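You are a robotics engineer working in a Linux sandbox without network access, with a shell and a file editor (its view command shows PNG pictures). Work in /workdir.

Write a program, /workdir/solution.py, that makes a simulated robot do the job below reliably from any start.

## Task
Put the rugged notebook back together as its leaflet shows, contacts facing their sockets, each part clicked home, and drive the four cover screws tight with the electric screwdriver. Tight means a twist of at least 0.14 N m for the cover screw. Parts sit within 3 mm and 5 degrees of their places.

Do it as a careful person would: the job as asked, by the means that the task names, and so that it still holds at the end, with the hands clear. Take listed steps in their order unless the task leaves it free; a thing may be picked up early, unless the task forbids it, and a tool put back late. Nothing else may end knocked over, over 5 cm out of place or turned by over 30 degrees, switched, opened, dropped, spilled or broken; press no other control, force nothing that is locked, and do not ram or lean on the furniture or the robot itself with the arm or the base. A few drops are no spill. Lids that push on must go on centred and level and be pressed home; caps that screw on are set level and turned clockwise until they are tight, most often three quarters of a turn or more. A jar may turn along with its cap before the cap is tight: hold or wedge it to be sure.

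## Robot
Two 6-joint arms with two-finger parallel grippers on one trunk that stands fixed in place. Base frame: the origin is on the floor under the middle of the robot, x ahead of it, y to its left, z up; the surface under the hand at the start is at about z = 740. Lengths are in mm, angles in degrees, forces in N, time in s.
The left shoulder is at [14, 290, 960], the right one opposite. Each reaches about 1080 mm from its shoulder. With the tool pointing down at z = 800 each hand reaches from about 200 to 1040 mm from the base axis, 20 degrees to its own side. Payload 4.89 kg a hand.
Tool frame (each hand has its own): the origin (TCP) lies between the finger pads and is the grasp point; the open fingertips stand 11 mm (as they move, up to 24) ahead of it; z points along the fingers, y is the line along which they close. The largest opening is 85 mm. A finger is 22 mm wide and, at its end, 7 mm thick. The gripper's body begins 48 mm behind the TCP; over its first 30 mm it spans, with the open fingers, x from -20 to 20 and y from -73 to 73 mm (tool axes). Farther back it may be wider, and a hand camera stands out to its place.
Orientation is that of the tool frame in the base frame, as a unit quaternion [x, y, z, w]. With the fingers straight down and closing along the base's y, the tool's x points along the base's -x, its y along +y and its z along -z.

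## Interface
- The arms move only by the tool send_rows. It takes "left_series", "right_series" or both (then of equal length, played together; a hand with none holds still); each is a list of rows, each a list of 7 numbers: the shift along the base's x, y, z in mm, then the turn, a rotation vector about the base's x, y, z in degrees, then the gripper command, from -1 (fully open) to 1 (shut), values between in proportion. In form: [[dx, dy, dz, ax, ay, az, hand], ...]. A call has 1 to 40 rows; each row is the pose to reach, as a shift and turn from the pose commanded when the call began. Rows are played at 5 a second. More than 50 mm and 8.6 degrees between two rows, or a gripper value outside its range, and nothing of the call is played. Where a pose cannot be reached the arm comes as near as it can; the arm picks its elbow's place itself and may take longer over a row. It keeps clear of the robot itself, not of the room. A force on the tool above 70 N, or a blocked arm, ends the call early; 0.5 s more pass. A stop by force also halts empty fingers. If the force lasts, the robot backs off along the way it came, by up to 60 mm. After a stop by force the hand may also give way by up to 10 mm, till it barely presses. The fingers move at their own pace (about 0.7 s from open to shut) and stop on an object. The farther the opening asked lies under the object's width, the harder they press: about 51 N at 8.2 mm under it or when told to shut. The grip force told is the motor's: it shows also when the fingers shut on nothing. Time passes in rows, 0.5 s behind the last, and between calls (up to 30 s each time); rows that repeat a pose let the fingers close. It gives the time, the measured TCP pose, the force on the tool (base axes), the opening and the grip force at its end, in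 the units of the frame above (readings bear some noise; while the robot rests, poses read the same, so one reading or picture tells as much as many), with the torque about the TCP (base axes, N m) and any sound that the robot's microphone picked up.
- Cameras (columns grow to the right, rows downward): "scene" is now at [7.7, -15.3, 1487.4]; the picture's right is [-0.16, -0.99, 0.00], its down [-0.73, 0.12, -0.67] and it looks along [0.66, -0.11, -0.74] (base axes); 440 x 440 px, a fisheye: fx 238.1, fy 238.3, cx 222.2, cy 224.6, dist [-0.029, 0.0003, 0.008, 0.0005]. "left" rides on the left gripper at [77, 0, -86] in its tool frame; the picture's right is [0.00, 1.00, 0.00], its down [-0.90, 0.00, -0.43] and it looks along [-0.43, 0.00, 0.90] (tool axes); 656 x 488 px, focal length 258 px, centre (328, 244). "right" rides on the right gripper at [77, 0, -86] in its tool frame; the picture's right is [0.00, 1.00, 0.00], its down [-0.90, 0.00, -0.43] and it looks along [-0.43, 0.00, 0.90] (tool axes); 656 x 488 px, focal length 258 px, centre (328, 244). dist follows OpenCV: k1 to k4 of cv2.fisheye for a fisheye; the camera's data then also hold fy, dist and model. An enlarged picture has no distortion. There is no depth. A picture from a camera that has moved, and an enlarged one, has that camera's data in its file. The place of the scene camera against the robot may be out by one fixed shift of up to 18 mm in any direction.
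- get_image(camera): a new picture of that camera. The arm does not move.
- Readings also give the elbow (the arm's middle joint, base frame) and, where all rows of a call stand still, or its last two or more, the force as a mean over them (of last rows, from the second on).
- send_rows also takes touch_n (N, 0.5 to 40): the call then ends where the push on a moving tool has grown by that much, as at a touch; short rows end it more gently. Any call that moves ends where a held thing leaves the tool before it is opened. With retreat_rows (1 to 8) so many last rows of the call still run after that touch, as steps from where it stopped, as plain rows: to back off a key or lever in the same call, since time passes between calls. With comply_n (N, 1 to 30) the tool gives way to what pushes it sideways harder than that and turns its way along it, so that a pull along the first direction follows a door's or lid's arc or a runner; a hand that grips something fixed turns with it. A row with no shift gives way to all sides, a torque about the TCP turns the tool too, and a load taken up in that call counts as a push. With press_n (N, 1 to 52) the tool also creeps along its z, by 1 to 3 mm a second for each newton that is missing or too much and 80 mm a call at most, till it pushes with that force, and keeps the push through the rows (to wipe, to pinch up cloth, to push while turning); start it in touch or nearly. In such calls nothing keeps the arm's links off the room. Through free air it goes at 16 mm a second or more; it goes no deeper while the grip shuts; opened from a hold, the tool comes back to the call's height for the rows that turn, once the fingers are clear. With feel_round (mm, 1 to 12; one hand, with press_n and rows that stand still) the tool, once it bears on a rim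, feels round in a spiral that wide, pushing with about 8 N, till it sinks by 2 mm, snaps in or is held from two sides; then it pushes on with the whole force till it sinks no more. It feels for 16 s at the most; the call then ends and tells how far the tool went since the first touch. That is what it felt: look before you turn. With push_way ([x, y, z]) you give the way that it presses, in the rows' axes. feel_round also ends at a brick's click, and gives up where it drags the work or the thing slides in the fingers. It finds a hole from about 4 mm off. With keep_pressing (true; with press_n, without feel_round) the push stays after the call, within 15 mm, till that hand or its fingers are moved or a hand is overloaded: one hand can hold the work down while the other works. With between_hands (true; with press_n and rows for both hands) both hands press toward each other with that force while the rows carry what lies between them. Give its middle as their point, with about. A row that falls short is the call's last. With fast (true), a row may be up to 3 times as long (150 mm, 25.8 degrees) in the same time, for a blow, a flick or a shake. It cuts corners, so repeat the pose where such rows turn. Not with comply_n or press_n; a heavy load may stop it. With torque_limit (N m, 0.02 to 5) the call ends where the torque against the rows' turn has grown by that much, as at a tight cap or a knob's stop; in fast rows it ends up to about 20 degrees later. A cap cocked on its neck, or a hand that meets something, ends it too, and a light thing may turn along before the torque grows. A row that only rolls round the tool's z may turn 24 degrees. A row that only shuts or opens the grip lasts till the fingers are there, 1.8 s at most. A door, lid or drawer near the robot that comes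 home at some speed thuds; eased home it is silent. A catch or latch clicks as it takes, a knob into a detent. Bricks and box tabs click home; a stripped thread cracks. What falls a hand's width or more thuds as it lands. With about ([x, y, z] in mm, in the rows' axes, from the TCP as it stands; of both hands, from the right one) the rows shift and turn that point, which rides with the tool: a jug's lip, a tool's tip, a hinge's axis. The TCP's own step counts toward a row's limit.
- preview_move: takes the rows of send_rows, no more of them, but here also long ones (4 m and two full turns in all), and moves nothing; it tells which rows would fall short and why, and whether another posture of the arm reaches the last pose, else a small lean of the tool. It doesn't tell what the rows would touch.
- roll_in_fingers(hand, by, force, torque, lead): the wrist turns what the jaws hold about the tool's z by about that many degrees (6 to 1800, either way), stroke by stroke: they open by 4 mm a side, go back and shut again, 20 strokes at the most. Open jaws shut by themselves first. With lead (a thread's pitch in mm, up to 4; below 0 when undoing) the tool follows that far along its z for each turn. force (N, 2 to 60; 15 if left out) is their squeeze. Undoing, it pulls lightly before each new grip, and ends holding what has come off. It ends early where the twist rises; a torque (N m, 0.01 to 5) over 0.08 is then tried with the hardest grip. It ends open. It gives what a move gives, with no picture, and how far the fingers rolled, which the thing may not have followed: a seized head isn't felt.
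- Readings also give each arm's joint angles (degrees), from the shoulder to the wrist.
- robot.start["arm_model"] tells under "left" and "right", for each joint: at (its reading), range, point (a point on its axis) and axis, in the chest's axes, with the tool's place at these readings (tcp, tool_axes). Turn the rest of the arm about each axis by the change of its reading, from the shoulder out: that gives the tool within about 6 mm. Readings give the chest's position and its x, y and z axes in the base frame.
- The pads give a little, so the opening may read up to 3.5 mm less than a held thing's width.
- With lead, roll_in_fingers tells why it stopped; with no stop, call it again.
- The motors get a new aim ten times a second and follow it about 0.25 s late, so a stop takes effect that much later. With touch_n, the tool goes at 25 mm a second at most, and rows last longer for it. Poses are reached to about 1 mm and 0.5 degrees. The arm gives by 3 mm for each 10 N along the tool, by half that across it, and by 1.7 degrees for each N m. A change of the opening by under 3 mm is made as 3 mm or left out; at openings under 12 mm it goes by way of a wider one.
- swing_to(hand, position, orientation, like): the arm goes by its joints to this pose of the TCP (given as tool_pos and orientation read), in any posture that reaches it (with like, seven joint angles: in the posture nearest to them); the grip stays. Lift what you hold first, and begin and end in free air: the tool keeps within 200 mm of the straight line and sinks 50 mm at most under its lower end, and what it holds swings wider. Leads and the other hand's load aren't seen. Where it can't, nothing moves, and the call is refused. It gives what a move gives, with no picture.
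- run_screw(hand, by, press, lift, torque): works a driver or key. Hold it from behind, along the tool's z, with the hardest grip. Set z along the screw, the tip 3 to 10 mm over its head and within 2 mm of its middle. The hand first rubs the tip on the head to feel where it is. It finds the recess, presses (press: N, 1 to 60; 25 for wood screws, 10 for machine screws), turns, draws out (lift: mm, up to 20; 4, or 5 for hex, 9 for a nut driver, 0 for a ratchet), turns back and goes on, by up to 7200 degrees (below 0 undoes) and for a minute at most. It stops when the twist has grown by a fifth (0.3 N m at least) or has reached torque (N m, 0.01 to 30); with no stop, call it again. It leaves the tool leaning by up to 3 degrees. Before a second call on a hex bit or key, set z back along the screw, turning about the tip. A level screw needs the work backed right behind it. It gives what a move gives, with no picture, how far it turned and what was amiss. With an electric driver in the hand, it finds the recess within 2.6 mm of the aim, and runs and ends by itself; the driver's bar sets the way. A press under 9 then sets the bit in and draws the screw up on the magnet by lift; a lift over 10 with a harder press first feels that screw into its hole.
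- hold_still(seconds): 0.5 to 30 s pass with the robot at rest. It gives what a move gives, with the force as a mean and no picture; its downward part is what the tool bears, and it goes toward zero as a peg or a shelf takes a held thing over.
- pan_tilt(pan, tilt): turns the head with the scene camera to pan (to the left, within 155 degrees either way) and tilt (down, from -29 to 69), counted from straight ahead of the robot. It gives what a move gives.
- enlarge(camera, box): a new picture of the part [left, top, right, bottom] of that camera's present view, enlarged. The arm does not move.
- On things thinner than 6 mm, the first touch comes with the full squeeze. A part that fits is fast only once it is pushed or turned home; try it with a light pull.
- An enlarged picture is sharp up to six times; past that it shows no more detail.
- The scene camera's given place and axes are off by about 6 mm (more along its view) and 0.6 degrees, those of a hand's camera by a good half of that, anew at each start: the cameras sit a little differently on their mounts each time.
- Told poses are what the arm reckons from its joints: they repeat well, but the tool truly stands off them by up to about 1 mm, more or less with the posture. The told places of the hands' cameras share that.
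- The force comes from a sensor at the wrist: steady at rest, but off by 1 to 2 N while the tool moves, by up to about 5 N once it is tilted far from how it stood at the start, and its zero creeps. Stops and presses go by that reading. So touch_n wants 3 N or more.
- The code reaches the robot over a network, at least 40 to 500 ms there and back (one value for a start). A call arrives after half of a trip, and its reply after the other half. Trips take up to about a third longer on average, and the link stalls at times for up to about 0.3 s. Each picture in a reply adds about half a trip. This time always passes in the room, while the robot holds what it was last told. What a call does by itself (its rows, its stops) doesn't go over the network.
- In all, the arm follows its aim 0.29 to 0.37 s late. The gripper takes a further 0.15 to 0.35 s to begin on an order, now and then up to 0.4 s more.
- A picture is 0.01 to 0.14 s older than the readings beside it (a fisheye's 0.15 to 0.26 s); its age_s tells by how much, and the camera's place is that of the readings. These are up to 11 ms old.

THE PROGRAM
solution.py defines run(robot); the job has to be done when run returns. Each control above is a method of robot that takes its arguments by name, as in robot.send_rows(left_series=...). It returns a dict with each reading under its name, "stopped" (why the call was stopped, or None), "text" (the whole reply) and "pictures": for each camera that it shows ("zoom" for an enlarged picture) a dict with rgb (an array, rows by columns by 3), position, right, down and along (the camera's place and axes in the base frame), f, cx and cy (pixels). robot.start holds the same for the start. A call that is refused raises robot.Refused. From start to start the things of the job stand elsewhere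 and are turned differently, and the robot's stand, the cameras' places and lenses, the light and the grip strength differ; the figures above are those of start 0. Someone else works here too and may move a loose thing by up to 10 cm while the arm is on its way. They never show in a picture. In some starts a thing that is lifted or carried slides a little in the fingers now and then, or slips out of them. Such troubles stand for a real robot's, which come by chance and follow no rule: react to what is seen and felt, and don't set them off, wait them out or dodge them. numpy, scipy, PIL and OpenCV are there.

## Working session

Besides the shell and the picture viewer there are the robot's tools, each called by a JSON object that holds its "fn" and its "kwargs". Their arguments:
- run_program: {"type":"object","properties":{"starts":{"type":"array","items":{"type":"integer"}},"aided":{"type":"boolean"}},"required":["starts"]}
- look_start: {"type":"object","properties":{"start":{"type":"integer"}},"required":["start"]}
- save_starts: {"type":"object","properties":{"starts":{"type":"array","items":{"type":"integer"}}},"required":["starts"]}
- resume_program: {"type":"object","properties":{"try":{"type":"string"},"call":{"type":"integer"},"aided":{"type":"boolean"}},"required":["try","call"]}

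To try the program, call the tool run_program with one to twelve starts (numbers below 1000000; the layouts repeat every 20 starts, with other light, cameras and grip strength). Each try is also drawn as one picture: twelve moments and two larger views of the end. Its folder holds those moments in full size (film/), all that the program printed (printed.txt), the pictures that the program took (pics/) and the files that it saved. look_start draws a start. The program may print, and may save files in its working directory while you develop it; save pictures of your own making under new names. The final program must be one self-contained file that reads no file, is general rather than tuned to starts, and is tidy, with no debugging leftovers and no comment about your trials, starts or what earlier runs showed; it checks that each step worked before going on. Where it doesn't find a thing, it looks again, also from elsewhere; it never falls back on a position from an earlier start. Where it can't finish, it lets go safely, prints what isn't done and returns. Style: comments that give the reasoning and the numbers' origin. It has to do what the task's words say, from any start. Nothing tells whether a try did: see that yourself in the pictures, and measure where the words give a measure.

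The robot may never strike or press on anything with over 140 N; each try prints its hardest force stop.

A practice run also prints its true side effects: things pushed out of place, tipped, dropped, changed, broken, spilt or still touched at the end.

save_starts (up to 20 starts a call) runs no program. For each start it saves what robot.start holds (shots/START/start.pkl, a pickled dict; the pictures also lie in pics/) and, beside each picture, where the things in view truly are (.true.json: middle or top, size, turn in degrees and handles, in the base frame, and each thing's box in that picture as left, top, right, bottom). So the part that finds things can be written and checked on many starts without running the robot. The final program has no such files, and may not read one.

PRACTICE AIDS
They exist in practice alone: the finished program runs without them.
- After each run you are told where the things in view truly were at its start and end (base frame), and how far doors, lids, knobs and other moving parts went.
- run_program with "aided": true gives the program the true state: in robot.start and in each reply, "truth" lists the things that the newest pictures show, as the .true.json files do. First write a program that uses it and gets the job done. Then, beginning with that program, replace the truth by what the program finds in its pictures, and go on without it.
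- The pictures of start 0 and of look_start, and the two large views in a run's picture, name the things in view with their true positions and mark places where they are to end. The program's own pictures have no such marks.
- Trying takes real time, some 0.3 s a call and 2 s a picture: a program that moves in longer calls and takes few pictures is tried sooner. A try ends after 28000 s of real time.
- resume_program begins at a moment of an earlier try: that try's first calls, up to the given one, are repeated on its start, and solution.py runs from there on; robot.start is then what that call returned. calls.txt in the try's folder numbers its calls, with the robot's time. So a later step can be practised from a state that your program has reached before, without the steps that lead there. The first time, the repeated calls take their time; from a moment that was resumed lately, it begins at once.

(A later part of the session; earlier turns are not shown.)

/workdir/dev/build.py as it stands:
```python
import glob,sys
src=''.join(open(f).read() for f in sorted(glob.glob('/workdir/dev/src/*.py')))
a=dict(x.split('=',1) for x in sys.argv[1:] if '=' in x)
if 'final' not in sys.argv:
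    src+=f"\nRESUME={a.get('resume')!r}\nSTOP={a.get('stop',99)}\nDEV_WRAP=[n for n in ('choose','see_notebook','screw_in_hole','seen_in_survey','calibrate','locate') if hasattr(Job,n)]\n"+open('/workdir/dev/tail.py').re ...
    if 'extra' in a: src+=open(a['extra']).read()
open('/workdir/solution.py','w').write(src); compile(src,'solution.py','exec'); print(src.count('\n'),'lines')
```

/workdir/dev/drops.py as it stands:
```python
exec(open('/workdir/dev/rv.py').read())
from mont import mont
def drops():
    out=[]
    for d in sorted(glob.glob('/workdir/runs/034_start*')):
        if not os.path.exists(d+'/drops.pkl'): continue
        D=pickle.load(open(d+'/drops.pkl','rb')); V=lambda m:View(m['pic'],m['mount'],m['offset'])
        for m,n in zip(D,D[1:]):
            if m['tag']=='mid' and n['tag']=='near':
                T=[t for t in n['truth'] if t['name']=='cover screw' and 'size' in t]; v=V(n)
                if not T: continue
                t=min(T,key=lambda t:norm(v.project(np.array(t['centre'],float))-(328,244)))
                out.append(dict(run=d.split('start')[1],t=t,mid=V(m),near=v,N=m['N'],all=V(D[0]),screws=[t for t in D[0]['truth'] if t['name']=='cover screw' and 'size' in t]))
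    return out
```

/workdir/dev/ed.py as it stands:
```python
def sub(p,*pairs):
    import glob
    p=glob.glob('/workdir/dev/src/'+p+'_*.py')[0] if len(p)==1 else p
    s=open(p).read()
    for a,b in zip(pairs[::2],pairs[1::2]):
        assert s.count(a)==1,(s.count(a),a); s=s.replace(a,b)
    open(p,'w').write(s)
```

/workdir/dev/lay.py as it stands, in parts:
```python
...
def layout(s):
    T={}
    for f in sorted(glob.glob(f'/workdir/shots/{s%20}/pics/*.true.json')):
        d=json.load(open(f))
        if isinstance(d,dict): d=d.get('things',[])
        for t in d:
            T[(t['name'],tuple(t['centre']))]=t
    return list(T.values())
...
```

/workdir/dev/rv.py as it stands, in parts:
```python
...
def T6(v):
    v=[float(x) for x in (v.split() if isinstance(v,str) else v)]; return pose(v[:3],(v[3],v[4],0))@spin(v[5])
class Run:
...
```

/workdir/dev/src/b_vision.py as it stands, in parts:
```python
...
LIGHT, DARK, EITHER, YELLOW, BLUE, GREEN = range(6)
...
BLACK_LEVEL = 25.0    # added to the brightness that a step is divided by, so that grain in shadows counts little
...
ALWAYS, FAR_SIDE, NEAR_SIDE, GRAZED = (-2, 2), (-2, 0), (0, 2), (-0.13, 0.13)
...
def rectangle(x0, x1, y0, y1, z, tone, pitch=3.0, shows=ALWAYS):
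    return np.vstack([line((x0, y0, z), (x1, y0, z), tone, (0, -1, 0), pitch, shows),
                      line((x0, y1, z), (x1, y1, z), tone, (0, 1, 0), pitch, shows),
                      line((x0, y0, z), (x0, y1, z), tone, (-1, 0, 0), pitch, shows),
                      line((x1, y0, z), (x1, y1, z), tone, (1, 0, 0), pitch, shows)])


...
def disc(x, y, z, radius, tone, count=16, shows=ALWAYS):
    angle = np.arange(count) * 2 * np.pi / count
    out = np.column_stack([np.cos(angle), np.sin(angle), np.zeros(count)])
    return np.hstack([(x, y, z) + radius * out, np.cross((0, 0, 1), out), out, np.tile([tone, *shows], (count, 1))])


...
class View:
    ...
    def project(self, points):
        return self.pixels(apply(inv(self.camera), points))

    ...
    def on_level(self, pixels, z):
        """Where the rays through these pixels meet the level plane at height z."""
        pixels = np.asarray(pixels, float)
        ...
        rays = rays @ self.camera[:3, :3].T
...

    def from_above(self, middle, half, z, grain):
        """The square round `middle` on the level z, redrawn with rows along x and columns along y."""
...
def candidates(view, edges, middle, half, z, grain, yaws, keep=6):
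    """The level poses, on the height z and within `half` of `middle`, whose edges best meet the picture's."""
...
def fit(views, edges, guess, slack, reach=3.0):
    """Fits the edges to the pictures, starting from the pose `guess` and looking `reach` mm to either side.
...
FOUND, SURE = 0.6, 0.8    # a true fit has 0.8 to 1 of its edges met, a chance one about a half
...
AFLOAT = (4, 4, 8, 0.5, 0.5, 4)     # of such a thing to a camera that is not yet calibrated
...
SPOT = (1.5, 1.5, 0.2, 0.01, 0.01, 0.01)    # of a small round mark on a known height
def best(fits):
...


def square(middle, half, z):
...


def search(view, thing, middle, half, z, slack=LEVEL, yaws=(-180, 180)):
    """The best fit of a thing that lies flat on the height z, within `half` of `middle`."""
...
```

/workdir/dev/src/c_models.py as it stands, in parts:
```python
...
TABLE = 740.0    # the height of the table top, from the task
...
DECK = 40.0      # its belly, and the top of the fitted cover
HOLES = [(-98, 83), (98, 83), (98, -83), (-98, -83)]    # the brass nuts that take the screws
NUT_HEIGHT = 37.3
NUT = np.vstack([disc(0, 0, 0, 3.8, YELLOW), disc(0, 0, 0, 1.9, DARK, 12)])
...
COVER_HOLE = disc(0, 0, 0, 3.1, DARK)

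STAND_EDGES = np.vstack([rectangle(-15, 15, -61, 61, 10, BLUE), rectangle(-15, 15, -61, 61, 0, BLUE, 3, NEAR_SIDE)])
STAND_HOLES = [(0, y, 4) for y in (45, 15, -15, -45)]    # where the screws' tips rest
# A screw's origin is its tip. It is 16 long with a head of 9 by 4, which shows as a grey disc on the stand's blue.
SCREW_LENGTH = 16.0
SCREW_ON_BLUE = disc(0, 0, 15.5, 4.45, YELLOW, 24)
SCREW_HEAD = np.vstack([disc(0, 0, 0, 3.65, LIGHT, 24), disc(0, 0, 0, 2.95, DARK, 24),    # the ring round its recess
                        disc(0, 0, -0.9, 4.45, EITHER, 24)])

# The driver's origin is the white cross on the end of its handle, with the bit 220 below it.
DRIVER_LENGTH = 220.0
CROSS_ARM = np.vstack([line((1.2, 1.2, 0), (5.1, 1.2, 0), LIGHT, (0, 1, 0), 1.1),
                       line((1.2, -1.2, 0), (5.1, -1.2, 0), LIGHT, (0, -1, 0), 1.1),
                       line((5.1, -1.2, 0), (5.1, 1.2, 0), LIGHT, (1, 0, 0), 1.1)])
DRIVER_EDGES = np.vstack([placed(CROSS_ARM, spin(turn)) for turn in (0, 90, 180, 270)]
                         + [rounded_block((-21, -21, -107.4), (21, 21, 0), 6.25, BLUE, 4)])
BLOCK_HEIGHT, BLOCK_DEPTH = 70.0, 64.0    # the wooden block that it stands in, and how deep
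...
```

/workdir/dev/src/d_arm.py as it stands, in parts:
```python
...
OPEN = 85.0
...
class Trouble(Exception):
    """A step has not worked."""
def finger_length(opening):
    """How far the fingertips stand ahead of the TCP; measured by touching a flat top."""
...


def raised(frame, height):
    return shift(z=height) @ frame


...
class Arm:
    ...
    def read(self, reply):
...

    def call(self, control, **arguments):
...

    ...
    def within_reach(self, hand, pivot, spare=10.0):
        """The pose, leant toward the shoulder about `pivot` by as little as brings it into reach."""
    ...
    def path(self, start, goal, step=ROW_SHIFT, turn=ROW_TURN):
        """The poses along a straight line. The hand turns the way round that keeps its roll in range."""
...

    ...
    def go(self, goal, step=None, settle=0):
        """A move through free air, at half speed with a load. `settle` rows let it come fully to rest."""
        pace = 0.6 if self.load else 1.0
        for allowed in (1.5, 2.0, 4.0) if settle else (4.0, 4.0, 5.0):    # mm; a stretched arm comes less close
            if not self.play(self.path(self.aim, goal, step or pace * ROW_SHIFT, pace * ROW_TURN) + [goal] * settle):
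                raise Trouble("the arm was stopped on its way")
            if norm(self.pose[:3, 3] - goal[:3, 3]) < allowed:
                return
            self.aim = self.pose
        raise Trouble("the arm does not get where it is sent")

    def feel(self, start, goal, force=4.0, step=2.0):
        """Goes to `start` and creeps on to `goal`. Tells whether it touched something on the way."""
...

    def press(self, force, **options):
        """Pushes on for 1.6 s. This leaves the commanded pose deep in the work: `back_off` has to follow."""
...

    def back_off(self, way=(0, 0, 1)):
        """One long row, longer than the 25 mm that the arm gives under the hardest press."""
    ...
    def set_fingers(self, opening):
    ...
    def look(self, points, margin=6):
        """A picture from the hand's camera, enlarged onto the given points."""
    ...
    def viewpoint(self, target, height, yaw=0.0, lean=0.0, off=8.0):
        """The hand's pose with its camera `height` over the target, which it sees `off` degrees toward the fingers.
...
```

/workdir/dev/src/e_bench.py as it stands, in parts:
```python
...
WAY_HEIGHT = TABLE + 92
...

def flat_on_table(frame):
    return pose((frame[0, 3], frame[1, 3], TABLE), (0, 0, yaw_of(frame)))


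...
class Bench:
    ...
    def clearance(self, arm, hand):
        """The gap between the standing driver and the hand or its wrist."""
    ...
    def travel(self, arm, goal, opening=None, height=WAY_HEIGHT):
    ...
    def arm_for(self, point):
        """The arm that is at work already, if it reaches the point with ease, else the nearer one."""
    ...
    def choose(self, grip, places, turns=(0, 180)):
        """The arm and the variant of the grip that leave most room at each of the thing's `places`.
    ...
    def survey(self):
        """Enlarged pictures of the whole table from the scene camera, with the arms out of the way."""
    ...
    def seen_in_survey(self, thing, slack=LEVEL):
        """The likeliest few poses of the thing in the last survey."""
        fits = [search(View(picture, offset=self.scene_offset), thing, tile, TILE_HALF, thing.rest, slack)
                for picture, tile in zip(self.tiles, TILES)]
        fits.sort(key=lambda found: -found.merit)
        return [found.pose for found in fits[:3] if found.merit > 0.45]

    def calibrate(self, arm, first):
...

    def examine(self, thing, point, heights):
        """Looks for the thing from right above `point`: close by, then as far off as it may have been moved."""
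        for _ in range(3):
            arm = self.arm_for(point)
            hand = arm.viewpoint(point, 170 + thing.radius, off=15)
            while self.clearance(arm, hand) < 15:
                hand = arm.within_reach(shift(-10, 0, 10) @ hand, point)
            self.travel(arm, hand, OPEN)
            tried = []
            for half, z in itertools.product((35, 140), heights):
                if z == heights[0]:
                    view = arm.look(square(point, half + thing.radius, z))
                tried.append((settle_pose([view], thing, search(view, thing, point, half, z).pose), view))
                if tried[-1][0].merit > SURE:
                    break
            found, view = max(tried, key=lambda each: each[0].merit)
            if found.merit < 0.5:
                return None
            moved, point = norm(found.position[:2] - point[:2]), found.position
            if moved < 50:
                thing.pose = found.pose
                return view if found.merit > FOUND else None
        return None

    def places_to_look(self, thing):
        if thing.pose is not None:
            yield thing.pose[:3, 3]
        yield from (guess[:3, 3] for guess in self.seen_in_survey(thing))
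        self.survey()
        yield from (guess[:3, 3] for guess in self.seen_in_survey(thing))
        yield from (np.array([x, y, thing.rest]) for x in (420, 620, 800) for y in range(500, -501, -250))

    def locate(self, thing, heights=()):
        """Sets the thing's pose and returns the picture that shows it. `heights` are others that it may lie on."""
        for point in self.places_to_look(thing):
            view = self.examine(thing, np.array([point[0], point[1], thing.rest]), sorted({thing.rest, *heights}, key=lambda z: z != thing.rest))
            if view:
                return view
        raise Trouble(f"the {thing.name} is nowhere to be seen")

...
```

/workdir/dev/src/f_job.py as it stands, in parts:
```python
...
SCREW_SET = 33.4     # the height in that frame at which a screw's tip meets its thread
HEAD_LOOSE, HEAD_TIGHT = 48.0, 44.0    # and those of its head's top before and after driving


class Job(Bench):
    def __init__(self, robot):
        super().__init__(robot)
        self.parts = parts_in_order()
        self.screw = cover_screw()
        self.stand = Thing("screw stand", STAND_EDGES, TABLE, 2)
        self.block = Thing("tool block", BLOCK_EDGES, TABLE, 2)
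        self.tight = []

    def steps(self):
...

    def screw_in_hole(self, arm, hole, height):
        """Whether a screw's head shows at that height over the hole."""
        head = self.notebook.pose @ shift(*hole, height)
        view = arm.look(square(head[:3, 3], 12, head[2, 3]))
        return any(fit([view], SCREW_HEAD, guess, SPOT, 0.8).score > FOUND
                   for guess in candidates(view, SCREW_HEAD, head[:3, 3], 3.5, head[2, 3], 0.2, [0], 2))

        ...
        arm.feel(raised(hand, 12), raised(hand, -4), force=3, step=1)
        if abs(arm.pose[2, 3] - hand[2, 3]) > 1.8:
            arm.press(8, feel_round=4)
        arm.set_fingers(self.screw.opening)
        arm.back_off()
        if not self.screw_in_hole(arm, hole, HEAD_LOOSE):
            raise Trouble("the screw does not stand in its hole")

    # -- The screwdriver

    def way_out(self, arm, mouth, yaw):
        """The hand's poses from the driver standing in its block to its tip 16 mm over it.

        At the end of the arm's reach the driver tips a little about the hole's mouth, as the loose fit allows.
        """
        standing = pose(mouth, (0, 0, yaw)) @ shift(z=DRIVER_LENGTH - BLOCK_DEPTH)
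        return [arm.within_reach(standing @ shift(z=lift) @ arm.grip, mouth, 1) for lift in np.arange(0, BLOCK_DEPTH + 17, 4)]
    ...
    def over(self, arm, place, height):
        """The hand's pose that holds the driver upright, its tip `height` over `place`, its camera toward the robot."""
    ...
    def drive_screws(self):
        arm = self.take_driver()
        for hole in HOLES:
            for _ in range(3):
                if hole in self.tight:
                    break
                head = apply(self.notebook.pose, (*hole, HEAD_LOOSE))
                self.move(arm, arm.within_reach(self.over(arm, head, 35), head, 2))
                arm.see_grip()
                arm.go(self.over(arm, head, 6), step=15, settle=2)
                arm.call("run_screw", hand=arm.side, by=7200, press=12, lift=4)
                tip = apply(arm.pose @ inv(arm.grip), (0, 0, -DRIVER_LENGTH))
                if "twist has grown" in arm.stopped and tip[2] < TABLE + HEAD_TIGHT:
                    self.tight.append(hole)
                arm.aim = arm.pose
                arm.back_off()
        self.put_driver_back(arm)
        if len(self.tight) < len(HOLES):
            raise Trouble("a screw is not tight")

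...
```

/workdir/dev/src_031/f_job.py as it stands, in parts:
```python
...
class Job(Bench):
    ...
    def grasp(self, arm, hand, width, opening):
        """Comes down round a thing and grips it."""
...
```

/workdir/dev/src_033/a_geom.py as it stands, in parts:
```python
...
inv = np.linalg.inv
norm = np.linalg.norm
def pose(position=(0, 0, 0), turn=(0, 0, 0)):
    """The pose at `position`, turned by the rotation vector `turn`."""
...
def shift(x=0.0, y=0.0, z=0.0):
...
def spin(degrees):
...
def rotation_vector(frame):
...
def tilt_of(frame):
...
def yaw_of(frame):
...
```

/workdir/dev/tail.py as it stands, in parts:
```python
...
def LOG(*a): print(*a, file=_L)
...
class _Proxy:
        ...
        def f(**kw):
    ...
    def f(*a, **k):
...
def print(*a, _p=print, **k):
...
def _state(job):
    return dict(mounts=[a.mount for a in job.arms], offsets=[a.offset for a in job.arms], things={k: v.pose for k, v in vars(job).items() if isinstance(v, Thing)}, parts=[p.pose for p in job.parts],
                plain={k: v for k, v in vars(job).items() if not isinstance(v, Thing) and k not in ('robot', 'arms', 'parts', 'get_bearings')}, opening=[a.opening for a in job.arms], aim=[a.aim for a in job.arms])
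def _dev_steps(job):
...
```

```bash
cd /workdir; python3 -c "
import sys; sys.path.insert(0,'dev'); import lay
for t in lay.layout(0):
    if t['name'] in ('rugged notebook','vented base cover','tool block','electric cross screwdriver') or 'way bar' in t['name']: print(t)
" | cut -c1-420; cat > /tmp/p4.py <<'EOF'
import sys; sys.path.insert(0,'/workdir/dev')
from ed import sub
s=open('/workdir/dev/src/b_vision.py').read()
s+='''

def changes(before, after, middle, half, z, known):
    """Small patches that differ between two pictures from one pose, other than at the `known` points.

    Returns how plain each one is and its pixel in the later picture.
    """
    grain, near = 0.6, np.ones((3, 3))    # the pose repeats to a pixel of this size
    (old, seen, _), (new, also_seen, ground) = (view.from_above(middle, half, z, grain) for view in (before, after))
    old, new = np.log(old + BLACK_LEVEL), np.log(new + BLACK_LEVEL)
    change = np.maximum(new - cv2.dilate(old, near), cv2.erode(old, near) - new).max(2).clip(0, 0.1) * seen * also_seen
    for point in after.on_level(after.project(known), z):
        change[norm(ground - point[:2], axis=2) < 10] = 0
    patches = cv2.GaussianBlur(change, (0, 0), 3 / grain) - cv2.GaussianBlur(change, (0, 0), 9 / grain)
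    peaks = (patches == cv2.dilate(patches, np.ones((41, 41)))) & (patches > 0.004)
    return [(plain, after.project((*point, z))) for plain, point in zip(patches[peaks], ground[peaks])]


def match_silhouette(view, solids, postures, middle, half):
    """Finds a small thing of bare metal, whose outline melts into a grey top while its facets and threads stand out.

    It is made of convex `solids` and has one of the `postures` on the level of `middle`. Returns by how
    much it is richer in detail than the 4 mm round it (0 to 1), and its pose.
    """
    grain, border = 0.15, 20
    drawn, seen, ground = view.from_above(middle, half + border, middle[2], grain)
    grey = np.log(drawn.mean(2) + BLACK_LEVEL)
    detail = cv2.GaussianBlur(np.abs(grey - cv2.GaussianBlur(grey, (0, 0), 0.8 / grain)), (0, 0), 0.4 / grain)
    detail = np.float32(seen * detail / (detail + 3 * np.median(detail) + 1e-6))
    eye, centre, found = view.camera[:3, 3] - middle, round(border / grain), []
    for posture in postures:
        inside = np.zeros((2 * centre + 1,) * 2, np.float32)
        for points in (apply(posture, solid) for solid in solids):
            flat = eye[:2] + (points[:, :2] - eye[:2]) * eye[2] / (eye[2] - points[:, 2:])
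            cv2.fillConvexPoly(inside, cv2.convexHull(np.int32(flat[:, ::-1] / grain + centre + 0.5)), 1)
        ring = np.abs(cv2.distanceTransform(np.uint8(1 - inside), cv2.DIST_L2, 3) * grain - 2.5) < 1.5
        pattern = np.float32(inside - ring * inside.sum() / ring.sum())
        _, score, _, (column, row) = cv2.minMaxLoc(cv2.matchTemplate(detail, pattern, cv2.TM_CCORR))
        # Weighed so that a posture which explains more of the detail wins over one that fits a part of it.
        found.append((score * grain / np.sqrt(90 * inside.sum()),
                      pose((*ground[row + centre, column + centre], middle[2])) @ posture))
    return max(found, key=lambda each: each[0])
'''
open('/workdir/dev/src/b_vision.py','w').write(s)
sub('c','''HOLES = [(-98, 83), (98, 83), (98, -83), (-98, -83)]    # the brass nuts that take the screws
''','''DECK_LOW, DECK_HIGH = (-115, -105), (115, 235)    # its corners
HOLES = [(-98, 83), (98, 83), (98, -83), (-98, -83)]    # the brass nuts that take the screws; the last two are at its rim
''','''STAND_EDGES = np.vstack([rectangle(-15, 15, -61, 61, 10, BLUE), rectangle(-15, 15, -61, 61, 0, BLUE, 3, NEAR_SIDE)])
''','''STAND_HEIGHT = 10.0
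STAND_EDGES = np.vstack([rectangle(-15, 15, -61, 61, STAND_HEIGHT, BLUE), rectangle(-15, 15, -61, 61, 0, BLUE, 3, NEAR_SIDE)])
''','''                        disc(0, 0, -0.9, 4.45, EITHER, 24)])
''','''                        disc(0, 0, -0.9, 4.45, EITHER, 24)])
SCREW_SOLIDS = [np.vstack([disc(0, 0, z, radius, EITHER)[:, :3] for z, radius in rings])
                for rings in ([(0, 1.4), (1, 2), (12, 2)], [(12, 4.5), (15, 4.5), (16, 3.7)])]    # shank and head
# A fallen screw may stay on its flat tip or its head. Mostly it lies, on its tip and its head's rim, 76.6 degrees over.
LYING = shift(13, 0, 1.6) @ pose(turn=(0, -76.6, 0))    # the head is then over the origin and the tip along x
SCREW_POSTURES = [np.eye(4), pose((0, 0, SCREW_LENGTH), (180, 0, 0))] + [spin(yaw) @ LYING for yaw in range(0, 360, 10)]
# It is then taken with the fingertips just off the ground, its head 6 mm from the pads' edge so that the tip stands out.
LYING_GRIP = inv(LYING) @ shift(-5, 0, 24.6)
''')
sub('d','''                raise Trouble("the arm was stopped on its way")
            if norm(self.pose[:3, 3] - goal[:3, 3]) < allowed:
                return
            self.aim = self.pose
''','''                self.back_off()
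                raise Trouble("the arm was stopped on its way")
            if norm(self.pose[:3, 3] - goal[:3, 3]) < allowed:
                return
            if norm(self.force) > 15:    # more than any load weighs
                self.back_off()
                raise Trouble("the hand has run into something")
            self.aim = self.pose
''')
sub('e','''

def flat_on_table(frame):''','''# The clear ground round the notebook, in its frame. The hands keep to it: beyond stand the leaflet and other jobs' gear.
BENCH_LOW, BENCH_HIGH = (-270, -400), (275, 590)
PATCH_HALF = 130    # of the squares of it that one enlarged picture from a hand resolves a screw in


def within(frame, low, high, point):
    """Whether the point is over the rectangle with these corners in that frame."""
    local = apply(inv(frame), point)[:2]
    return np.all((local >= low) & (local <= high))


def flat_on_table(frame):''',
'''        return [found.pose for found in fits[:3] if found.merit > 0.45]
''','''        return [found.pose for found in fits[:3] if found.merit > 0.5]

    def overlook(self, y):
        """Four pictures, with their middles, of the bench's whole depth round this y of the notebook's, from high up."""
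        middle = apply(self.notebook.pose, (0, y, 0))
        arm = self.arms[int(y < 0)]
        self.travel(arm, arm.viewpoint(middle, 450), OPEN)
        return [(arm.look(square(each, PATCH_HALF + 40, TABLE)), each) for each in square(middle, PATCH_HALF, TABLE)]
''',
'''    def examine(self, thing, point, heights):
        """Looks for the thing from right above `point`: close by, then as far off as it may have been moved."""
        for _ in range(3):
            arm = self.arm_for(point)
            hand = arm.viewpoint(point, 170 + thing.radius, off=15)
            while self.clearance(arm, hand) < 15:
                hand = arm.within_reach(shift(-10, 0, 10) @ hand, point)
            self.travel(arm, hand, OPEN)
            tried = []
''','''    def hover_over(self, point, height):
        """Brings a camera over the point, or as near to that as the standing driver allows; returns its arm."""
        arm = self.arm_for(point)
        hand = arm.viewpoint(point, height, off=15)
        while self.clearance(arm, hand) < 15:
            hand = arm.within_reach(shift(-10, 0, 10) @ hand, point)
        self.travel(arm, hand, OPEN)
        return arm

    def examine(self, thing, point, heights):
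        """Looks for the thing from right above `point`: close by, then as far off as it may have been moved."""
        for _ in range(3):
            if not within(self.notebook.pose, BENCH_LOW, BENCH_HIGH, point):
                break
            arm, tried = self.hover_over(point, 170 + thing.radius), []
''',
'''        if thing.pose is not None:
            yield thing.pose[:3, 3]
        yield from (guess[:3, 3] for guess in self.seen_in_survey(thing))
        self.survey()
        yield from (guess[:3, 3] for guess in self.seen_in_survey(thing))
        yield from (np.array([x, y, thing.rest]) for x in (420, 620, 800) for y in range(500, -501, -250))
''','''        """Where it was last seen, where the survey showed it, and where it seems to be from high over the bench."""
        if thing.pose is not None:
            yield thing.pose[:3, 3]
        yield from (guess[:3, 3] for guess in self.seen_in_survey(thing))
        for y in (-140, 330):
            fits = [search(view, thing, middle, PATCH_HALF + 10, thing.rest, AFLOAT) for view, middle in self.overlook(y)]
            yield from (found.position for found in sorted(fits, key=lambda found: -found.merit) if found.merit > 0.45)
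''',
'''        for point in self.places_to_look(thing):
            view = self.examine(thing, np.array([point[0], point[1], thing.rest]), sorted({thing.rest, *heights}, key=lambda z: z != thing.rest))
''','''        for point in self.places_to_look(thing):
            view = self.examine(thing, np.array([*point[:2], thing.rest]), [thing.rest, *(set(heights) - {thing.rest})])
''')
s=open('/workdir/dev/src/f_job.py').read()
a=s.index('    def screw_in_hole'); b=s.index('    # -- The screwdriver')
s=s[:a]+'''    def head_near(self, view, top):
        """The fit of a standing screw's head within 3.5 mm of the point `top`."""
        return best(fit([view], SCREW_HEAD, guess, SPOT, 0.8)
                    for guess in candidates(view, SCREW_HEAD, top, 3.5, top[2], 0.2, [0], 2))

    def screw_in_hole(self, arm, hole):
        top = apply(self.notebook.pose, (*hole, HEAD_LOOSE))
        return self.head_near(arm.look(square(top, 12, top[2])), top).score > FOUND

    def ground_under(self, view, pixel):
        """The point on the notebook, the stand or the table that a fallen screw at this pixel lies on."""
        for height, frame, low, high in ((DECK, self.notebook.pose, DECK_LOW, DECK_HIGH),
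                                         (STAND_HEIGHT, self.stand.pose, (-15, -61), (15, 61))):
            point = view.on_level(pixel, TABLE + height + 4) - (0, 0, 4)
            if within(frame, low, high, point):
                return point
        return view.on_level(pixel, TABLE + 4) - (0, 0, 4)

    def find_fallen_screw(self, hole):
        """The pose of a screw that has fallen. It shows by what has changed since the stand was full."""
        known = [*apply(self.notebook.pose, [(*each, HEAD_LOOSE) for each in HOLES if each != hole]),
                 *apply(self.stand.pose, np.add(STAND_HOLES, (0, 0, 10)))]
        spots = [(plain, self.ground_under(view, pixel))
                 for (before, middle), (view, _) in zip(self.undisturbed, self.overlook(SCREW_GROUND))
                 for plain, pixel in changes(before, view, middle, PATCH_HALF + 10, TABLE, known)]
        for _, point in sorted(spots, key=lambda spot: -spot[0])[:5]:
            view = self.hover_over(point, 170).look(square(point, 30, point[2]))
            score, screw = match_silhouette(view, SCREW_SOLIDS, SCREW_POSTURES, point, 10)
            if score < 0.3:    # a screw has 0.35 to 0.55
                continue
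            if 45 < tilt_of(screw) < 135:
                return screw
            # On its tip or on its head it has much the same outline; the recess tells.
            head = self.head_near(view, view.on_level(view.project(apply(screw, (0, 0, 14))), point[2] + 14) + (0, 0, 2))
            if head.score > 0.68:
                return head.pose @ shift(z=-SCREW_LENGTH)
            self.topple(view.on_level(view.project(apply(screw, (0, 0, 12))), point[2] + 4) - (0, 0, 4))
            raise Trouble("a fallen screw stood on its head")
        raise Trouble("the stand is empty and no fallen screw is to be seen")

    def topple(self, point):
        """Brushes the shut fingers over a screw that stands on its head, since it cannot be set in like that."""
        arm, hand = self.choose(shift(z=9 + finger_length(0)), [pose(point)], (0, 90, -90))
        start, end = (pose(point) @ hand @ shift(y=y) for y in (-17, 6))
        self.travel(arm, raised(start, 30), 0.0)
        arm.set_fingers(0.0)
        if not arm.feel(arm.aim, start):
            arm.feel(start, end)

    def take_lying_screw(self, screw):
        """The right hand takes it, since it is going to lie on its side by one of the holes at the right rim."""
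        arm = self.arms[1]
        hand = arm.within_reach(screw @ LYING_GRIP, screw[:3, 3], 1)
        if self.clearance(arm, hand) < -10:    # the balls allow for wide open fingers
            raise Trouble("a fallen screw lies too close to the screwdriver")
        self.travel(arm, arm.within_reach(raised(hand, 35), screw[:3, 3], 1), self.screw.opening)
        self.screw.pose = raised(screw, -2)    # so that the fingertips find the ground by touch
        arm.grasp(self.screw, inv(screw) @ hand)
        arm.grip = inv(screw) @ hand
        return arm

    def take_standing_screw(self, screw):
        arm, grip = self.choose(self.screw.grip, [screw], (0, 90, -90))
        top = apply(screw, (0, 0, SCREW_LENGTH))
        self.travel(arm, arm.within_reach(raised(screw @ grip, 35), top, 2), self.screw.opening)
        head = self.head_near(arm.look(square(top, 12, top[2])), top)
        if head.score < FOUND:
            raise Trouble("the screw no longer stands where it was seen")
        self.screw.pose = pose(head.position - (0, 0, SCREW_LENGTH), (0, 0, yaw_of(grip)))    # it is round: face the hand
        arm.grasp(self.screw, spin(-yaw_of(grip)) @ grip)
        return arm

    def take_screw(self, hole):
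        """Takes a screw from the stand or, once that is empty, one that has fallen; returns the arm."""
        view = self.locate(self.stand)
        fits = [fit([view], SCREW_ON_BLUE, pose(apply(self.stand.pose, each)), SPOT, 1.5) for each in STAND_HOLES]
        if not self.undisturbed or all(found.score > FOUND for found in fits):
            self.undisturbed = self.overlook(SCREW_GROUND)
        screw = best(fits).pose if best(fits).score > FOUND else self.find_fallen_screw(hole)
        arm = self.take_standing_screw(screw) if tilt_of(screw) < 45 else self.take_lying_screw(screw)
        arm.go(raised(arm.aim, 16), step=6)
        return arm

    def set_screw(self, hole):
        """Stands a screw in the hole, with the fingers, since the bit is not magnetic."""
        mouth = self.notebook.pose @ shift(*hole, DECK)
        if hole in self.served and self.screw_in_hole(self.hover_over(mouth[:3, 3], 150), hole):
            return
        arm = self.take_screw(hole)
        # A hand on its side comes from beyond the rim, a little from behind, which keeps its wrist bent and its forearm high.
        holding = spin(-70 if tilt_of(arm.grip) > 45 else 0) @ shift(z=SCREW_SET - DECK) @ arm.grip
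        self.travel(arm, raised(mouth @ holding, WAY_HEIGHT - (mouth @ holding)[2, 3]))
        found = fit([arm.look(square(mouth[:3, 3], 12, mouth[2, 3]))], COVER_HOLE, mouth, SPOT, 2.5)
        if found.score < 0.7:
            raise Trouble("the screw's hole does not show")
        hand = found.pose @ holding
        arm.feel(raised(hand, 12), raised(hand, -4), force=3, step=1)
        if abs(arm.pose[2, 3] - hand[2, 3]) > 1.8:
            arm.press(8, feel_round=4, push_way=[0, 0, -1])
        self.served.add(hole)
        arm.set_fingers(self.screw.opening)
        arm.back_off()
        if not self.screw_in_hole(arm, hole):
            raise Trouble("the screw does not stand in its hole")

'''+s[b:]
open('/workdir/dev/src/f_job.py','w').write(s)
sub('f','''        self.tight = []
''','''        self.undisturbed = []    # pictures of the screws' ground from when the stand was full
        self.served, self.tight = set(), set()    # the holes that a screw was let go over, and those driven tight
''','self.tight.append(hole)','self.tight.add(hole)',
'''HEAD_LOOSE, HEAD_TIGHT = 48.0, 44.0    # and those of its head's top before and after driving
''','''HEAD_LOOSE, HEAD_TIGHT = 48.0, 44.0    # and those of its head's top before and after driving
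SCREW_GROUND = -110.0    # the y in that frame of the middle of the ground that screws are carried over
''')
sub('/workdir/dev/tail.py',"k not in ('robot', 'arms', 'parts', 'get_bearings')}","k not in ('robot', 'arms', 'parts', 'get_bearings')}")
sub('/workdir/dev/build.py',"'calibrate','locate')","'calibrate','locate','head_near','find_fallen_screw')")
EOF
python3 /tmp/p4.py; cat > /tmp/t1.py <<'EOF'
exec(open('/workdir/dev/drops.py').read())
J=Job.__new__(Job)
# last look on the stand with the ring model
sc=[]
for d in sorted(glob.glob('/workdir/runs/03[134]_start*')):
    try: r=Run(os.path.basename(d))
    except Exception: continue
    for n,step,l in r.before('fit take_screw'):
        p=T6(re.search(r'Fit\(([-\d. ]+) s',l)[1]); f=J.head_near(r.view(n),p[:3,3]+(0,0,16)); sc.append((round(float(f.score),2),float(re.search(r' s([\d.]+) v',l)[1]),d[-8:],n,np.round(f.position-p[:3,3],1).tolist()))
print(len(sc),*sorted(sc)[:8],sep='\n'); print(np.mean([s[-1] for s in sc],0),np.std([s[-1] for s in sc],0))
for o in drops():
    t=o['t']; c=np.array(t['centre'],float); z=740 if c[2]<750 else 750 if c[2]<760 else 780; v=o['near']
    point=v.on_level(v.project(c),z+4)-(0,0,4); t0=time.time()
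    score,screw=match_silhouette(v,SCREW_SOLIDS,SCREW_POSTURES,point,10)
    h=J.head_near(v,v.on_level(v.project(apply(screw,(0,0,14))),point[2]+14)+(0,0,2))
    e,_=match_silhouette(v,SCREW_SOLIDS,SCREW_POSTURES[::6],point+(0,32,0),6)
    print(o['run'],t['tilt'],f'{score:.2f} tilt {tilt_of(screw):.0f} d {norm(apply(screw,(0,0,8))-c):.1f} head {h.score:.2f} empty {e:.2f} {time.time()-t0:.1f}s',end=' | ')
EOF
time python3 /tmp/t1.py
```

```text
{'name': 'vented base cover', 'centre': [641.0, -426.0, 747.0], 'size': [186.0, 216.0, 14.0], 'yaw': -86.0, 'tilt': 0, 'foot_top_z': [740.0, 754.0], 'box': [263, 198, 319, 242]}
{'name': 'rugged notebook', 'centre': [690.0, -120.0, 765.0], 'size': [340.0, 240.0, 50.0], 'yaw': -90.0, 'tilt': 0, 'foot_top_z': [740.0, 790.0], 'box': [176, 189, 267, 247]}
{'name': 'electric cross screwdriver', 'centre': [875.0, -170.0, 899.0], 'size': [42.0, 42.0, 134.0], 'yaw': -88.0, 'tilt': 0, 'foot_top_z': [832.0, 966.0], 'box': [218, 147, 229, 175]}
84
(0.72, 1.0, '_start23', 243, [0.3, 0.0, 16.0])
(0.75, 1.0, '_start16', 65, [0.5, 0.1, 16.0])
(0.75, 1.0, '_start16', 89, [0.4, 0.0, 16.0])
(0.76, 1.0, '_start23', 225, [0.4, 0.0, 16.0])
(0.78, 1.0, '4_start9', 78, [0.4, -0.0, 16.0])
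(0.78, 1.0, '_start16', 76, [0.5, 0.0, 16.0])
(0.78, 1.0, '_start23', 185, [0.4, -0.0, 16.0])
(0.78, 1.0, '_start23', 207, [0.4, 0.0, 16.0])
[ 0.33  0.01 16.  ] [0.08 0.06 0.  ]
0 77 0.36 tilt 77 d 4.3 head 0.51 empty 0.27 0.2s | 0 0 0.50 tilt 0 d 2.1 head 0.99 empty 0.12 0.2s | 0 77 0.43 tilt 77 d 2.1 head 0.47 empty 0.09 0.2s | 0 0 0.45 tilt 0 d 0.9 head 1.00 empty 0.09 0.2s | 12 77 0.45 tilt 77 d 1.6 head 0.31 empty 0.13 0.2s | 12 76 0.47 tilt 77 d 1.1 head 0.42 empty 0.15 0.2s | 12 77 0.41 tilt 77 d 1.7 head 0.28 empty 0.32 0.2s | 14 76 0.45 tilt 77 d 0.9 head 0.28 empty 0.10 0.2s | 14 77 0.45 tilt 77 d 1.2 head 0.28 empty 0.36 0.2s | 14 76 0.38 tilt 77 d 0.8 head 0.25 empty 0.25 0.2s | 14 76 0.56 tilt 77 d 1.4 head 0.46 empty 0.20 0.2s | 16 76 0.43 tilt 77 d 0.9 head 0.35 empty 0.34 0.2s | 16 76 0.38 tilt 77 d 1.0 head 0.22 empty 0.15 0.2s | 16 77 0.46 tilt 77 d 0.9 head 0.38 empty 0.08 0.2s | 2 180 0.49 tilt 0 d 3.2 head 0.60 empty 0.10 0.2s | 2 77 0.45 tilt 77 d 0.6 head 0.49 empty 0.26 0.2s | 2 76 0.45 tilt 77 d 1.5 head 0.31 empty 0.24 0.2s | 2 0 0.50 tilt 0 d 1.3 head 1.00 empty 0.08 0.2s | 4 77 0.43 tilt 77 d 0.9 head 0.43 empty 0.08 0.2s | 4 76 0.44 tilt 77 d 13.9 head 0.46 empty 0.09 0.2s | 4 76 0.51 tilt 77 d 0.6 head 0.35 empty 0.30 0.2s | 4 76 0.44 tilt 77 d 1.4 head 0.54 empty 0.13 0.2s | 5 77 0.48 tilt 77 d 2.1 head 0.42 empty 0.10 0.2s | 5 0 0.42 tilt 0 d 1.3 head 0.72 empty 0.08 0.2s | 5 77 0.48 tilt 77 d 1.0 head 0.43 empty 0.10 0.2s | 5 76 0.44 tilt 77 d 1.6 head 0.53 empty 0.09 0.2s | 7 77 0.44 tilt 77 d 1.0 head 0.47 empty 0.09 0.2s | 7 76 0.43 tilt 77 d 0.9 head 0.46 empty 0.36 0.2s | 7 77 0.47 tilt 77 d 0.8 head 0.33 empty 0.11 0.2s | 7 77 0.53 tilt 77 d 1.4 head 0.43 empty 0.18 0.2s | 9 76 0.44 tilt 77 d 1.3 head 0.54 empty 0.09 0.2s | 9 180 0.42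 tilt 0 d 3.5 head 0.44 empty 0.26 0.2s | 9 77 0.41 tilt 77 d 1.8 head 0.44 empty 0.08 0.2s | 9 77 0.54 tilt 77 d 1.2 head 0.56 empty 0.09 0.2s | 
real	0m9.282s
user	0m8.921s
sys	0m0.478s
```

```bash
cd /workdir; python3 - <<'EOF'
import sys; sys.path.insert(0,'/workdir/dev')
from ed import sub
sub('c','(-115, -105), (115, 235)','(-120, -105), (120, 235)')
EOF
cat > dev/x/drop_screw.py <<'EOF'

_rng = np.random.default_rng(int(time.time() * 1000) % 100000)
_plan = set(_rng.choice(4, 2, replace=False).tolist()); _count = [-1]; _armed = [False]
_grasp, _play = Arm.grasp, Arm.play
def _g(arm, piece, grip):
    _grasp(arm, piece, grip)
    if piece.name == 'screw': _count[0] += 1; _armed[0] = _count[0] in _plan
def _p(arm, poses, **o):
    if _armed[0] and arm.load and len(poses) >= 4 and not o and norm((poses[-1] - arm.aim)[:2, 3]) > 30:
        _armed[0] = False; k = int(_rng.integers(0, len(poses) - 1)); poses = poses + [poses[-1]] * 5; LOG('   INJECT drop at row', k)
        R = [[*(e[:3, 3] - arm.aim[:3, 3]), *rotation_vector(e @ inv(arm.aim)), 0.6 if k - 1 <= i < k + 2 else 1] for i, e in enumerate(poses)]
        arm.call('send_rows', **{arm.side + '_series': np.round(R, 3).tolist()})
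    return _play(arm, poses, **o)
Arm.grasp, Arm.play = _g, _p
_all = _steps
def _steps(job):
    for k, s in enumerate(_all(job)):
        if k not in (1, 2, 3, 4, 10): yield s
TRIES = 4
EOF
python3 dev/build.py extra=dev/x/drop_screw.py
```

```text
1495 lines
```

{"fn": "run_program", "kwargs": {"starts": [0,5,7,11], "aided": true}}

```text
start 0: the program ran to its end; ended at 132 s after 83 calls; force stops 0; side effects: none; picture: runs/035_start0/film.png
truly, at the start (base frame, mm): short memory module middle [841.0, 93.0, 756.0], turned -94.0 degrees; tabbed hard disk middle [832.0, 223.0, 749.0], turned -82.0 degrees; flat battery pack middle [549.0, 237.0, 748.0], turned -91.0 degrees; modular optical drive middle [686.0, 190.0, 771.0], turned 160.0 degrees; vented base cover middle [641.0, -426.0, 747.0], turned -86.0 degrees; cover screw middle [850.0, -367.0, 752.0], turned -88.0 degrees; cover screw middle [851.0, -397.0, 752.0], turned -88.0 degrees; cover screw middle [852.0, -427.0, 752.0], turned -88.0 degrees; cover screw middle [853.0, -457.0, 752.0], turned -88.0 degrees; rugged notebook middle [690.0, -120.0, 765.0], turned -90.0 degrees; foam rib middle [841.0, 93.0, 747.0], turned -94.0 degrees; blue screw stand middle [851.0, -412.0, 745.0], turned -88.0 degrees; electric cross screwdriver middle [875.0, -170.0, 899.0], turned -88.0 degrees; cooler fan middle [640.0, 405.0, 748.0], turned -90.0 degrees; boot stick middle [570.0, 460.0, 767.0], turned -90.0 degrees; heat sink middle [780.0, 405.0, 760.0], turned -90.0 degrees
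truly, at the end (base frame, mm): short memory module middle [841.0, 93.0, 756.0], turned -94.0 degrees; tabbed hard disk middle [832.0, 223.0, 749.0], turned -82.0 degrees; flat battery pack middle [549.0, 237.0, 748.0], turned -91.0 degrees; modular optical drive middle [686.0, 190.0, 771.0], turned 160.0 degrees; vented base cover middle [690.0, -185.0, 784.0], turned -90.0 degrees; cover screw middle [592.0, -102.0, 780.0], turned -88.0 degrees; cover screw middle [851.0, -397.0, 752.0], turned -88.0 degrees; cover screw middle [852.0, -427.0, 752.0], turned -88.0 degrees; cover screw middle [853.0, -457.0, 752.0], turned -88.0 degrees; rugged notebook middle [690.0, -120.0, 765.0], turned -90.0 degrees; electric cross screwdriver middle [875.0, -170.0, 899.0], turned -88.0 degrees; tool block middle [876.0, -170.0, 775.0], turned -88.0 degrees; foam block middle [687.0, 192.0, 749.0], turned -110.0 degrees; boot stick middle [570.0, 460.0, 767.0], turned -90.0 degrees; processor middle [580.0, 560.0, 755.0], turned -90.0 degrees; foam rib middle [841.0, 93.0, 747.0], turned -94.0 degrees
truly, parts that move: way bar (green end pushed in: it drives in; red: o slides from -5 (shut) to 5 (open) mm: 5 at the start, 5 to 5 on the way, 5 at the end; electric cross screwdriver shaft turns from 0 (shut) to 360 (open) degrees: 0 at the start, 0 to 0 on the way, 0 at the end
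File "solution.py", line 1385, in <lambda>
    left_to_do = list(itertools.dropwhile(lambda step: job.attempt(*step), job.steps()))
                                                       ~~~~~~~~~~~^^^^^^^
  File "solution.py", line 1368, in attempt
    step(*arguments)
    ~~~~^^^^^^^^^^^^
  File "solution.py", line 1464, in f
    pickle.dump(dict(st, k=k, n=job.robot.n), open(f'state{job.robot.n}.pkl', 'wb'))
    ~~~~~~~~~~~^^^^^^^^^^^^^^^^^^^^^^^^^^^^^^^^^^^^^^^^^^^^^^^^^^^^^^^^^^^^^^^^^^^^^
_pickle.PicklingError: Can't pickle <class '<run_path>.View'>: import of module '<run_path>' failed

start 5: the program ran to its end; ended at 136 s after 85 calls; force stops 0; side effects: none; picture: runs/035_start5/film.png
truly, at the start (base frame, mm): short memory module middle [799.0, 294.0, 756.0], turned -104.0 degrees; tabbed hard disk middle [806.0, 483.0, 749.0], turned -121.0 degrees; flat battery pack middle [525.0, 382.0, 748.0], turned -99.0 degrees; modular optical drive middle [653.0, 370.0, 771.0], turned -177.0 degrees; vented base cover middle [564.0, -231.0, 747.0], turned 177.0 degrees; cover screw middle [896.0, -105.0, 752.0], turned -90.0 degrees; cover screw middle [896.0, -135.0, 752.0], turned -90.0 degrees; foam block middle [653.0, 372.0, 749.0], turned -87.0 degrees; foam rib middle [799.0, 294.0, 747.0], turned -104.0 degrees; rugged notebook middle [640.0, 80.0, 765.0], turned -90.0 degrees; electric cross screwdriver middle [836.0, 46.0, 899.0], turned -82.0 degrees; way bar (green end pushed in: it drives in; red: o middle [831.0, 45.0, 848.0], slid to 5.0 (shut -5.0, open 5.0); leaflet middle [982.0, 358.0, 873.0], turned -92.0 degrees; heat sink middle [730.0, 605.0, 760.0], turned -90.0 degrees; cooler fan middle [590.0, 605.0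, 748.0], turned -90.0 degrees; electric cross screwdriver shaft middle [836.0, 46.0, 795.0], turned to 0.0 degrees (shut 0.0, open 360.0)
truly, at the end (base frame, mm): short memory module middle [799.0, 294.0, 756.0], turned -104.0 degrees; tabbed hard disk middle [806.0, 483.0, 749.0], turned -121.0 degrees; flat battery pack middle [525.0, 382.0, 748.0], turned -99.0 degrees; modular optical drive middle [653.0, 370.0, 771.0], turned -177.0 degrees; vented base cover middle [640.0, 15.0, 784.0], turned -90.0 degrees; cover screw middle [896.0, -105.0, 752.0], turned -90.0 degrees; cover screw middle [542.0, 97.0, 780.0], turned -90.0 degrees; rugged notebook middle [640.0, 80.0, 765.0], turned -90.0 degrees; way bar (green end pushed in: it drives in; red: o middle [831.0, 45.0, 848.0], slid to 5.0 (shut -5.0, open 5.0); electric cross screwdriver middle [836.0, 46.0, 899.0], turned -82.0 degrees; electric cross screwdriver shaft middle [836.0, 46.0, 795.0], turned to 0.0 degrees (shut 0.0, open 360.0); tool block middle [837.0, 46.0, 775.0], turned -82.0 degrees; foam block middle [653.0, 372.0, 749.0], turned -87.0 degrees; stick holder middle [520.0, 660.0, 747.0], turned -90.0 degrees; foam rib middle [799.0, 294.0, 747.0], turned -104.0 degrees; cooler fan middle [590.0, 605.0, 748.0], turned -90.0 degrees
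truly, parts that move: way bar (green end pushed in: it drives in; red: o slides from -5 (shut) to 5 (open) mm: 5 at the start, 5 to 5 on the way, 5 at the end; electric cross screwdriver shaft turns from 0 (shut) to 360 (open) degrees: 0 at the start, 0 to 0 on the way, 0 at the end
File "solution.py", line 1385, in <lambda>
    left_to_do = list(itertools.dropwhile(lambda step: job.attempt(*step), job.steps()))
                                                       ~~~~~~~~~~~^^^^^^^
  File "solution.py", line 1368, in attempt
    step(*arguments)
    ~~~~^^^^^^^^^^^^
  File "solution.py", line 1464, in f
    pickle.dump(dict(st, k=k, n=job.robot.n), open(f'state{job.robot.n}.pkl', 'wb'))
    ~~~~~~~~~~~^^^^^^^^^^^^^^^^^^^^^^^^^^^^^^^^^^^^^^^^^^^^^^^^^^^^^^^^^^^^^^^^^^^^^
_pickle.PicklingError: Can't pickle <class '<run_path>.View'>: import of module '<run_path>' failed

start 7: the program ran to its end; ended at 127 s after 79 calls; force stops 0; side effects: none; picture: runs/035_start7/film.png
truly, at the start (base frame, mm): short memory module middle [673.0, 323.0, 756.0], turned -70.0 degrees; tabbed hard disk middle [642.0, 462.0, 749.0], turned -97.0 degrees; flat battery pack middle [381.0, 441.0, 748.0], turned 89.0 degrees; modular optical drive middle [498.0, 405.0, 771.0], turned -173.0 degrees; vented base cover middle [442.0, -250.0, 747.0], turned -12.0 degrees; cover screw middle [670.0, -97.0, 752.0], turned -105.0 degrees; cover screw middle [662.0, -126.0, 752.0], turned -105.0 degrees; cover screw middle [654.0, -155.0, 752.0], turned -105.0 degrees; cover screw middle [647.0, -184.0, 752.0], turned -105.0 degrees; foam rib middle [673.0, 323.0, 747.0], turned -70.0 degrees; leaflet middle [834.0, 267.0, 873.0], turned -91.0 degrees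; blue screw stand middle [658.0, -140.0, 745.0], turned -105.0 degrees; electric cross screwdriver middle [674.0, 103.0, 899.0], turned -90.0 degrees; heat sink middle [580.0, 605.0, 760.0], turned -90.0 degrees; way bar (green end pushed in: it drives in; red: o middle [670.0, 103.0, 848.0], slid to 5.0 (shut -5.0, open 5.0); rugged notebook middle [490.0, 80.0, 765.0], turned -90.0 degrees
truly, at the end (base frame, mm): short memory module middle [673.0, 323.0, 756.0], turned -70.0 degrees; tabbed hard disk middle [642.0, 462.0, 749.0], turned -97.0 degrees; flat battery pack middle [381.0, 441.0, 748.0], turned 89.0 degrees; modular optical drive middle [498.0, 405.0, 771.0], turned -173.0 degrees; vented base cover middle [490.0, 15.0, 784.0], turned -90.0 degrees; cover screw middle [552.0, -38.0, 783.0], turned -160.0 degrees; electric cross screwdriver middle [674.0, 103.0, 899.0], turned -90.0 degrees; rugged notebook middle [490.0, 80.0, 765.0], turned -90.0 degrees; way bar (green end pushed in: it drives in; red: o middle [670.0, 103.0, 848.0], slid to 5.0 (shut -5.0, open 5.0); cooler fan middle [440.0, 605.0, 748.0], turned -90.0 degrees; stick holder middle [370.0, 660.0, 747.0], turned -90.0 degrees; electric cross screwdriver shaft middle [675.0, 103.0, 795.0], turned to 0.0 degrees (shut 0.0, open 360.0); heat sink middle [580.0, 605.0, 760.0], turned -90.0 degrees; tool block middle [676.0, 103.0, 775.0], turned -90.0 degrees; long memory module middle [580.0, 696.0, 765.0], turned -90.0 degrees; long memory module middle [580.0, 722.0, 765.0], turned -90.0 degrees
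truly, parts that move: way bar (green end pushed in: it drives in; red: o slides from -5 (shut) to 5 (open) mm: 5 at the start, 5 to 5 on the way, 5 at the end; electric cross screwdriver shaft turns from 0 (shut) to 360 (open) degrees: 0 at the start, 0 to 0 on the way, 0 at the end
Trouble in setting screw 1 in its hole: the screw slipped out of the fingers.
File "solution.py", line 1385, in <lambda>
    left_to_do = list(itertools.dropwhile(lambda step: job.attempt(*step), job.steps()))
                                                       ~~~~~~~~~~~^^^^^^^
  File "solution.py", line 1368, in attempt
    step(*arguments)
    ~~~~^^^^^^^^^^^^
  File "solution.py", line 1464, in f
    pickle.dump(dict(st, k=k, n=job.robot.n), open(f'state{job.robot.n}.pkl', 'wb'))
    ~~~~~~~~~~~^^^^^^^^^^^^^^^^^^^^^^^^^^^^^^^^^^^^^^^^^^^^^^^^^^^^^^^^^^^^^^^^^^^^^
_pickle.PicklingError: Can't pickle <class '<run_path>.View'>: import of module '<run_path>' failed

start 11: the program ran to its end; ended at 163 s after 106 calls; force stops 0; side effects: none; picture: runs/035_start11/film.png
truly, at the start (base frame, mm): short memory module middle [716.0, 63.0, 756.0], turned -93.0 degrees; tabbed hard disk middle [682.0, 297.0, 749.0], turned -85.0 degrees; flat battery pack middle [430.0, 268.0, 748.0], turned -82.0 degrees; modular optical drive middle [555.0, 272.0, 771.0], turned -175.0 degrees; vented base cover middle [518.0, -396.0, 747.0], turned -92.0 degrees; cover screw middle [695.0, -209.0, 752.0], turned -75.0 degrees; cover screw middle [702.0, -238.0, 752.0], turned -75.0 degrees; cover screw middle [710.0, -267.0, 752.0], turned -75.0 degrees; cover screw middle [718.0, -296.0, 752.0], turned -75.0 degrees; electric cross screwdriver middle [734.0,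 -78.0, 899.0], turned -87.0 degrees; blue screw stand middle [706.0, -253.0, 745.0], turned -75.0 degrees; way bar (green end pushed in: it drives in; red: o middle [729.0, -78.0, 848.0], slid to 5.0 (shut -5.0, open 5.0); rugged notebook middle [540.0, -70.0, 765.0], turned -90.0 degrees; yellow power plug middle [745.0, -595.0, 745.0], turned -90.0 degrees; electric cross screwdriver shaft middle [735.0, -78.0, 795.0], turned to 0.0 degrees (shut 0.0, open 360.0); foam rib middle [716.0, 63.0, 747.0], turned -93.0 degrees
truly, at the end (base frame, mm): short memory module middle [716.0, 63.0, 756.0], turned -93.0 degrees; tabbed hard disk middle [682.0, 297.0, 749.0], turned -85.0 degrees; flat battery pack middle [430.0, 268.0, 748.0], turned -82.0 degrees; modular optical drive middle [555.0, 272.0, 771.0], turned -175.0 degrees; vented base cover middle [540.0, -135.0, 784.0], turned -90.0 degrees; cover screw middle [710.0, -267.0, 752.0], turned -75.0 degrees; cover screw middle [442.0, -52.0, 780.0], turned -74.0 degrees; rugged notebook middle [540.0, -70.0, 765.0], turned -90.0 degrees; boot stick middle [420.0, 510.0, 767.0], turned -90.0 degrees; electric cross screwdriver middle [734.0, -78.0, 899.0], turned -87.0 degrees; processor middle [430.0, 610.0, 755.0], turned -90.0 degrees; thumb nut middle [500.0, 550.0, 755.0], turned -90.0 degrees; tool block middle [735.0, -78.0, 775.0], turned -87.0 degrees; stick holder middle [420.0, 510.0, 747.0], turned -90.0 degrees; processor rest middle [430.0, 610.0, 746.0], turned -90.0 degrees; foam rib middle [716.0, 63.0, 747.0], turned -93.0 degrees
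truly, parts that move: way bar (green end pushed in: it drives in; red: o slides from -5 (shut) to 5 (open) mm: 5 at the start, 5 to 5 on the way, 5 at the end; electric cross screwdriver shaft turns from 0 (shut) to 360 (open) degrees: 0 at the start, 0 to 0 on the way, 0 at the end
Trouble in fitting the base cover: the base cover slipped out of the fingers.
File "solution.py", line 1385, in <lambda>
    left_to_do = list(itertools.dropwhile(lambda step: job.attempt(*step), job.steps()))
                                                       ~~~~~~~~~~~^^^^^^^
  File "solution.py", line 1368, in attempt
    step(*arguments)
    ~~~~^^^^^^^^^^^^
  File "solution.py", line 1464, in f
    pickle.dump(dict(st, k=k, n=job.robot.n), open(f'state{job.robot.n}.pkl', 'wb'))
    ~~~~~~~~~~~^^^^^^^^^^^^^^^^^^^^^^^^^^^^^^^^^^^^^^^^^^^^^^^^^^^^^^^^^^^^^^^^^^^^^
_pickle.PicklingError: Can't pickle <class '<run_path>.View'>: import of module '<run_path>' failed
```

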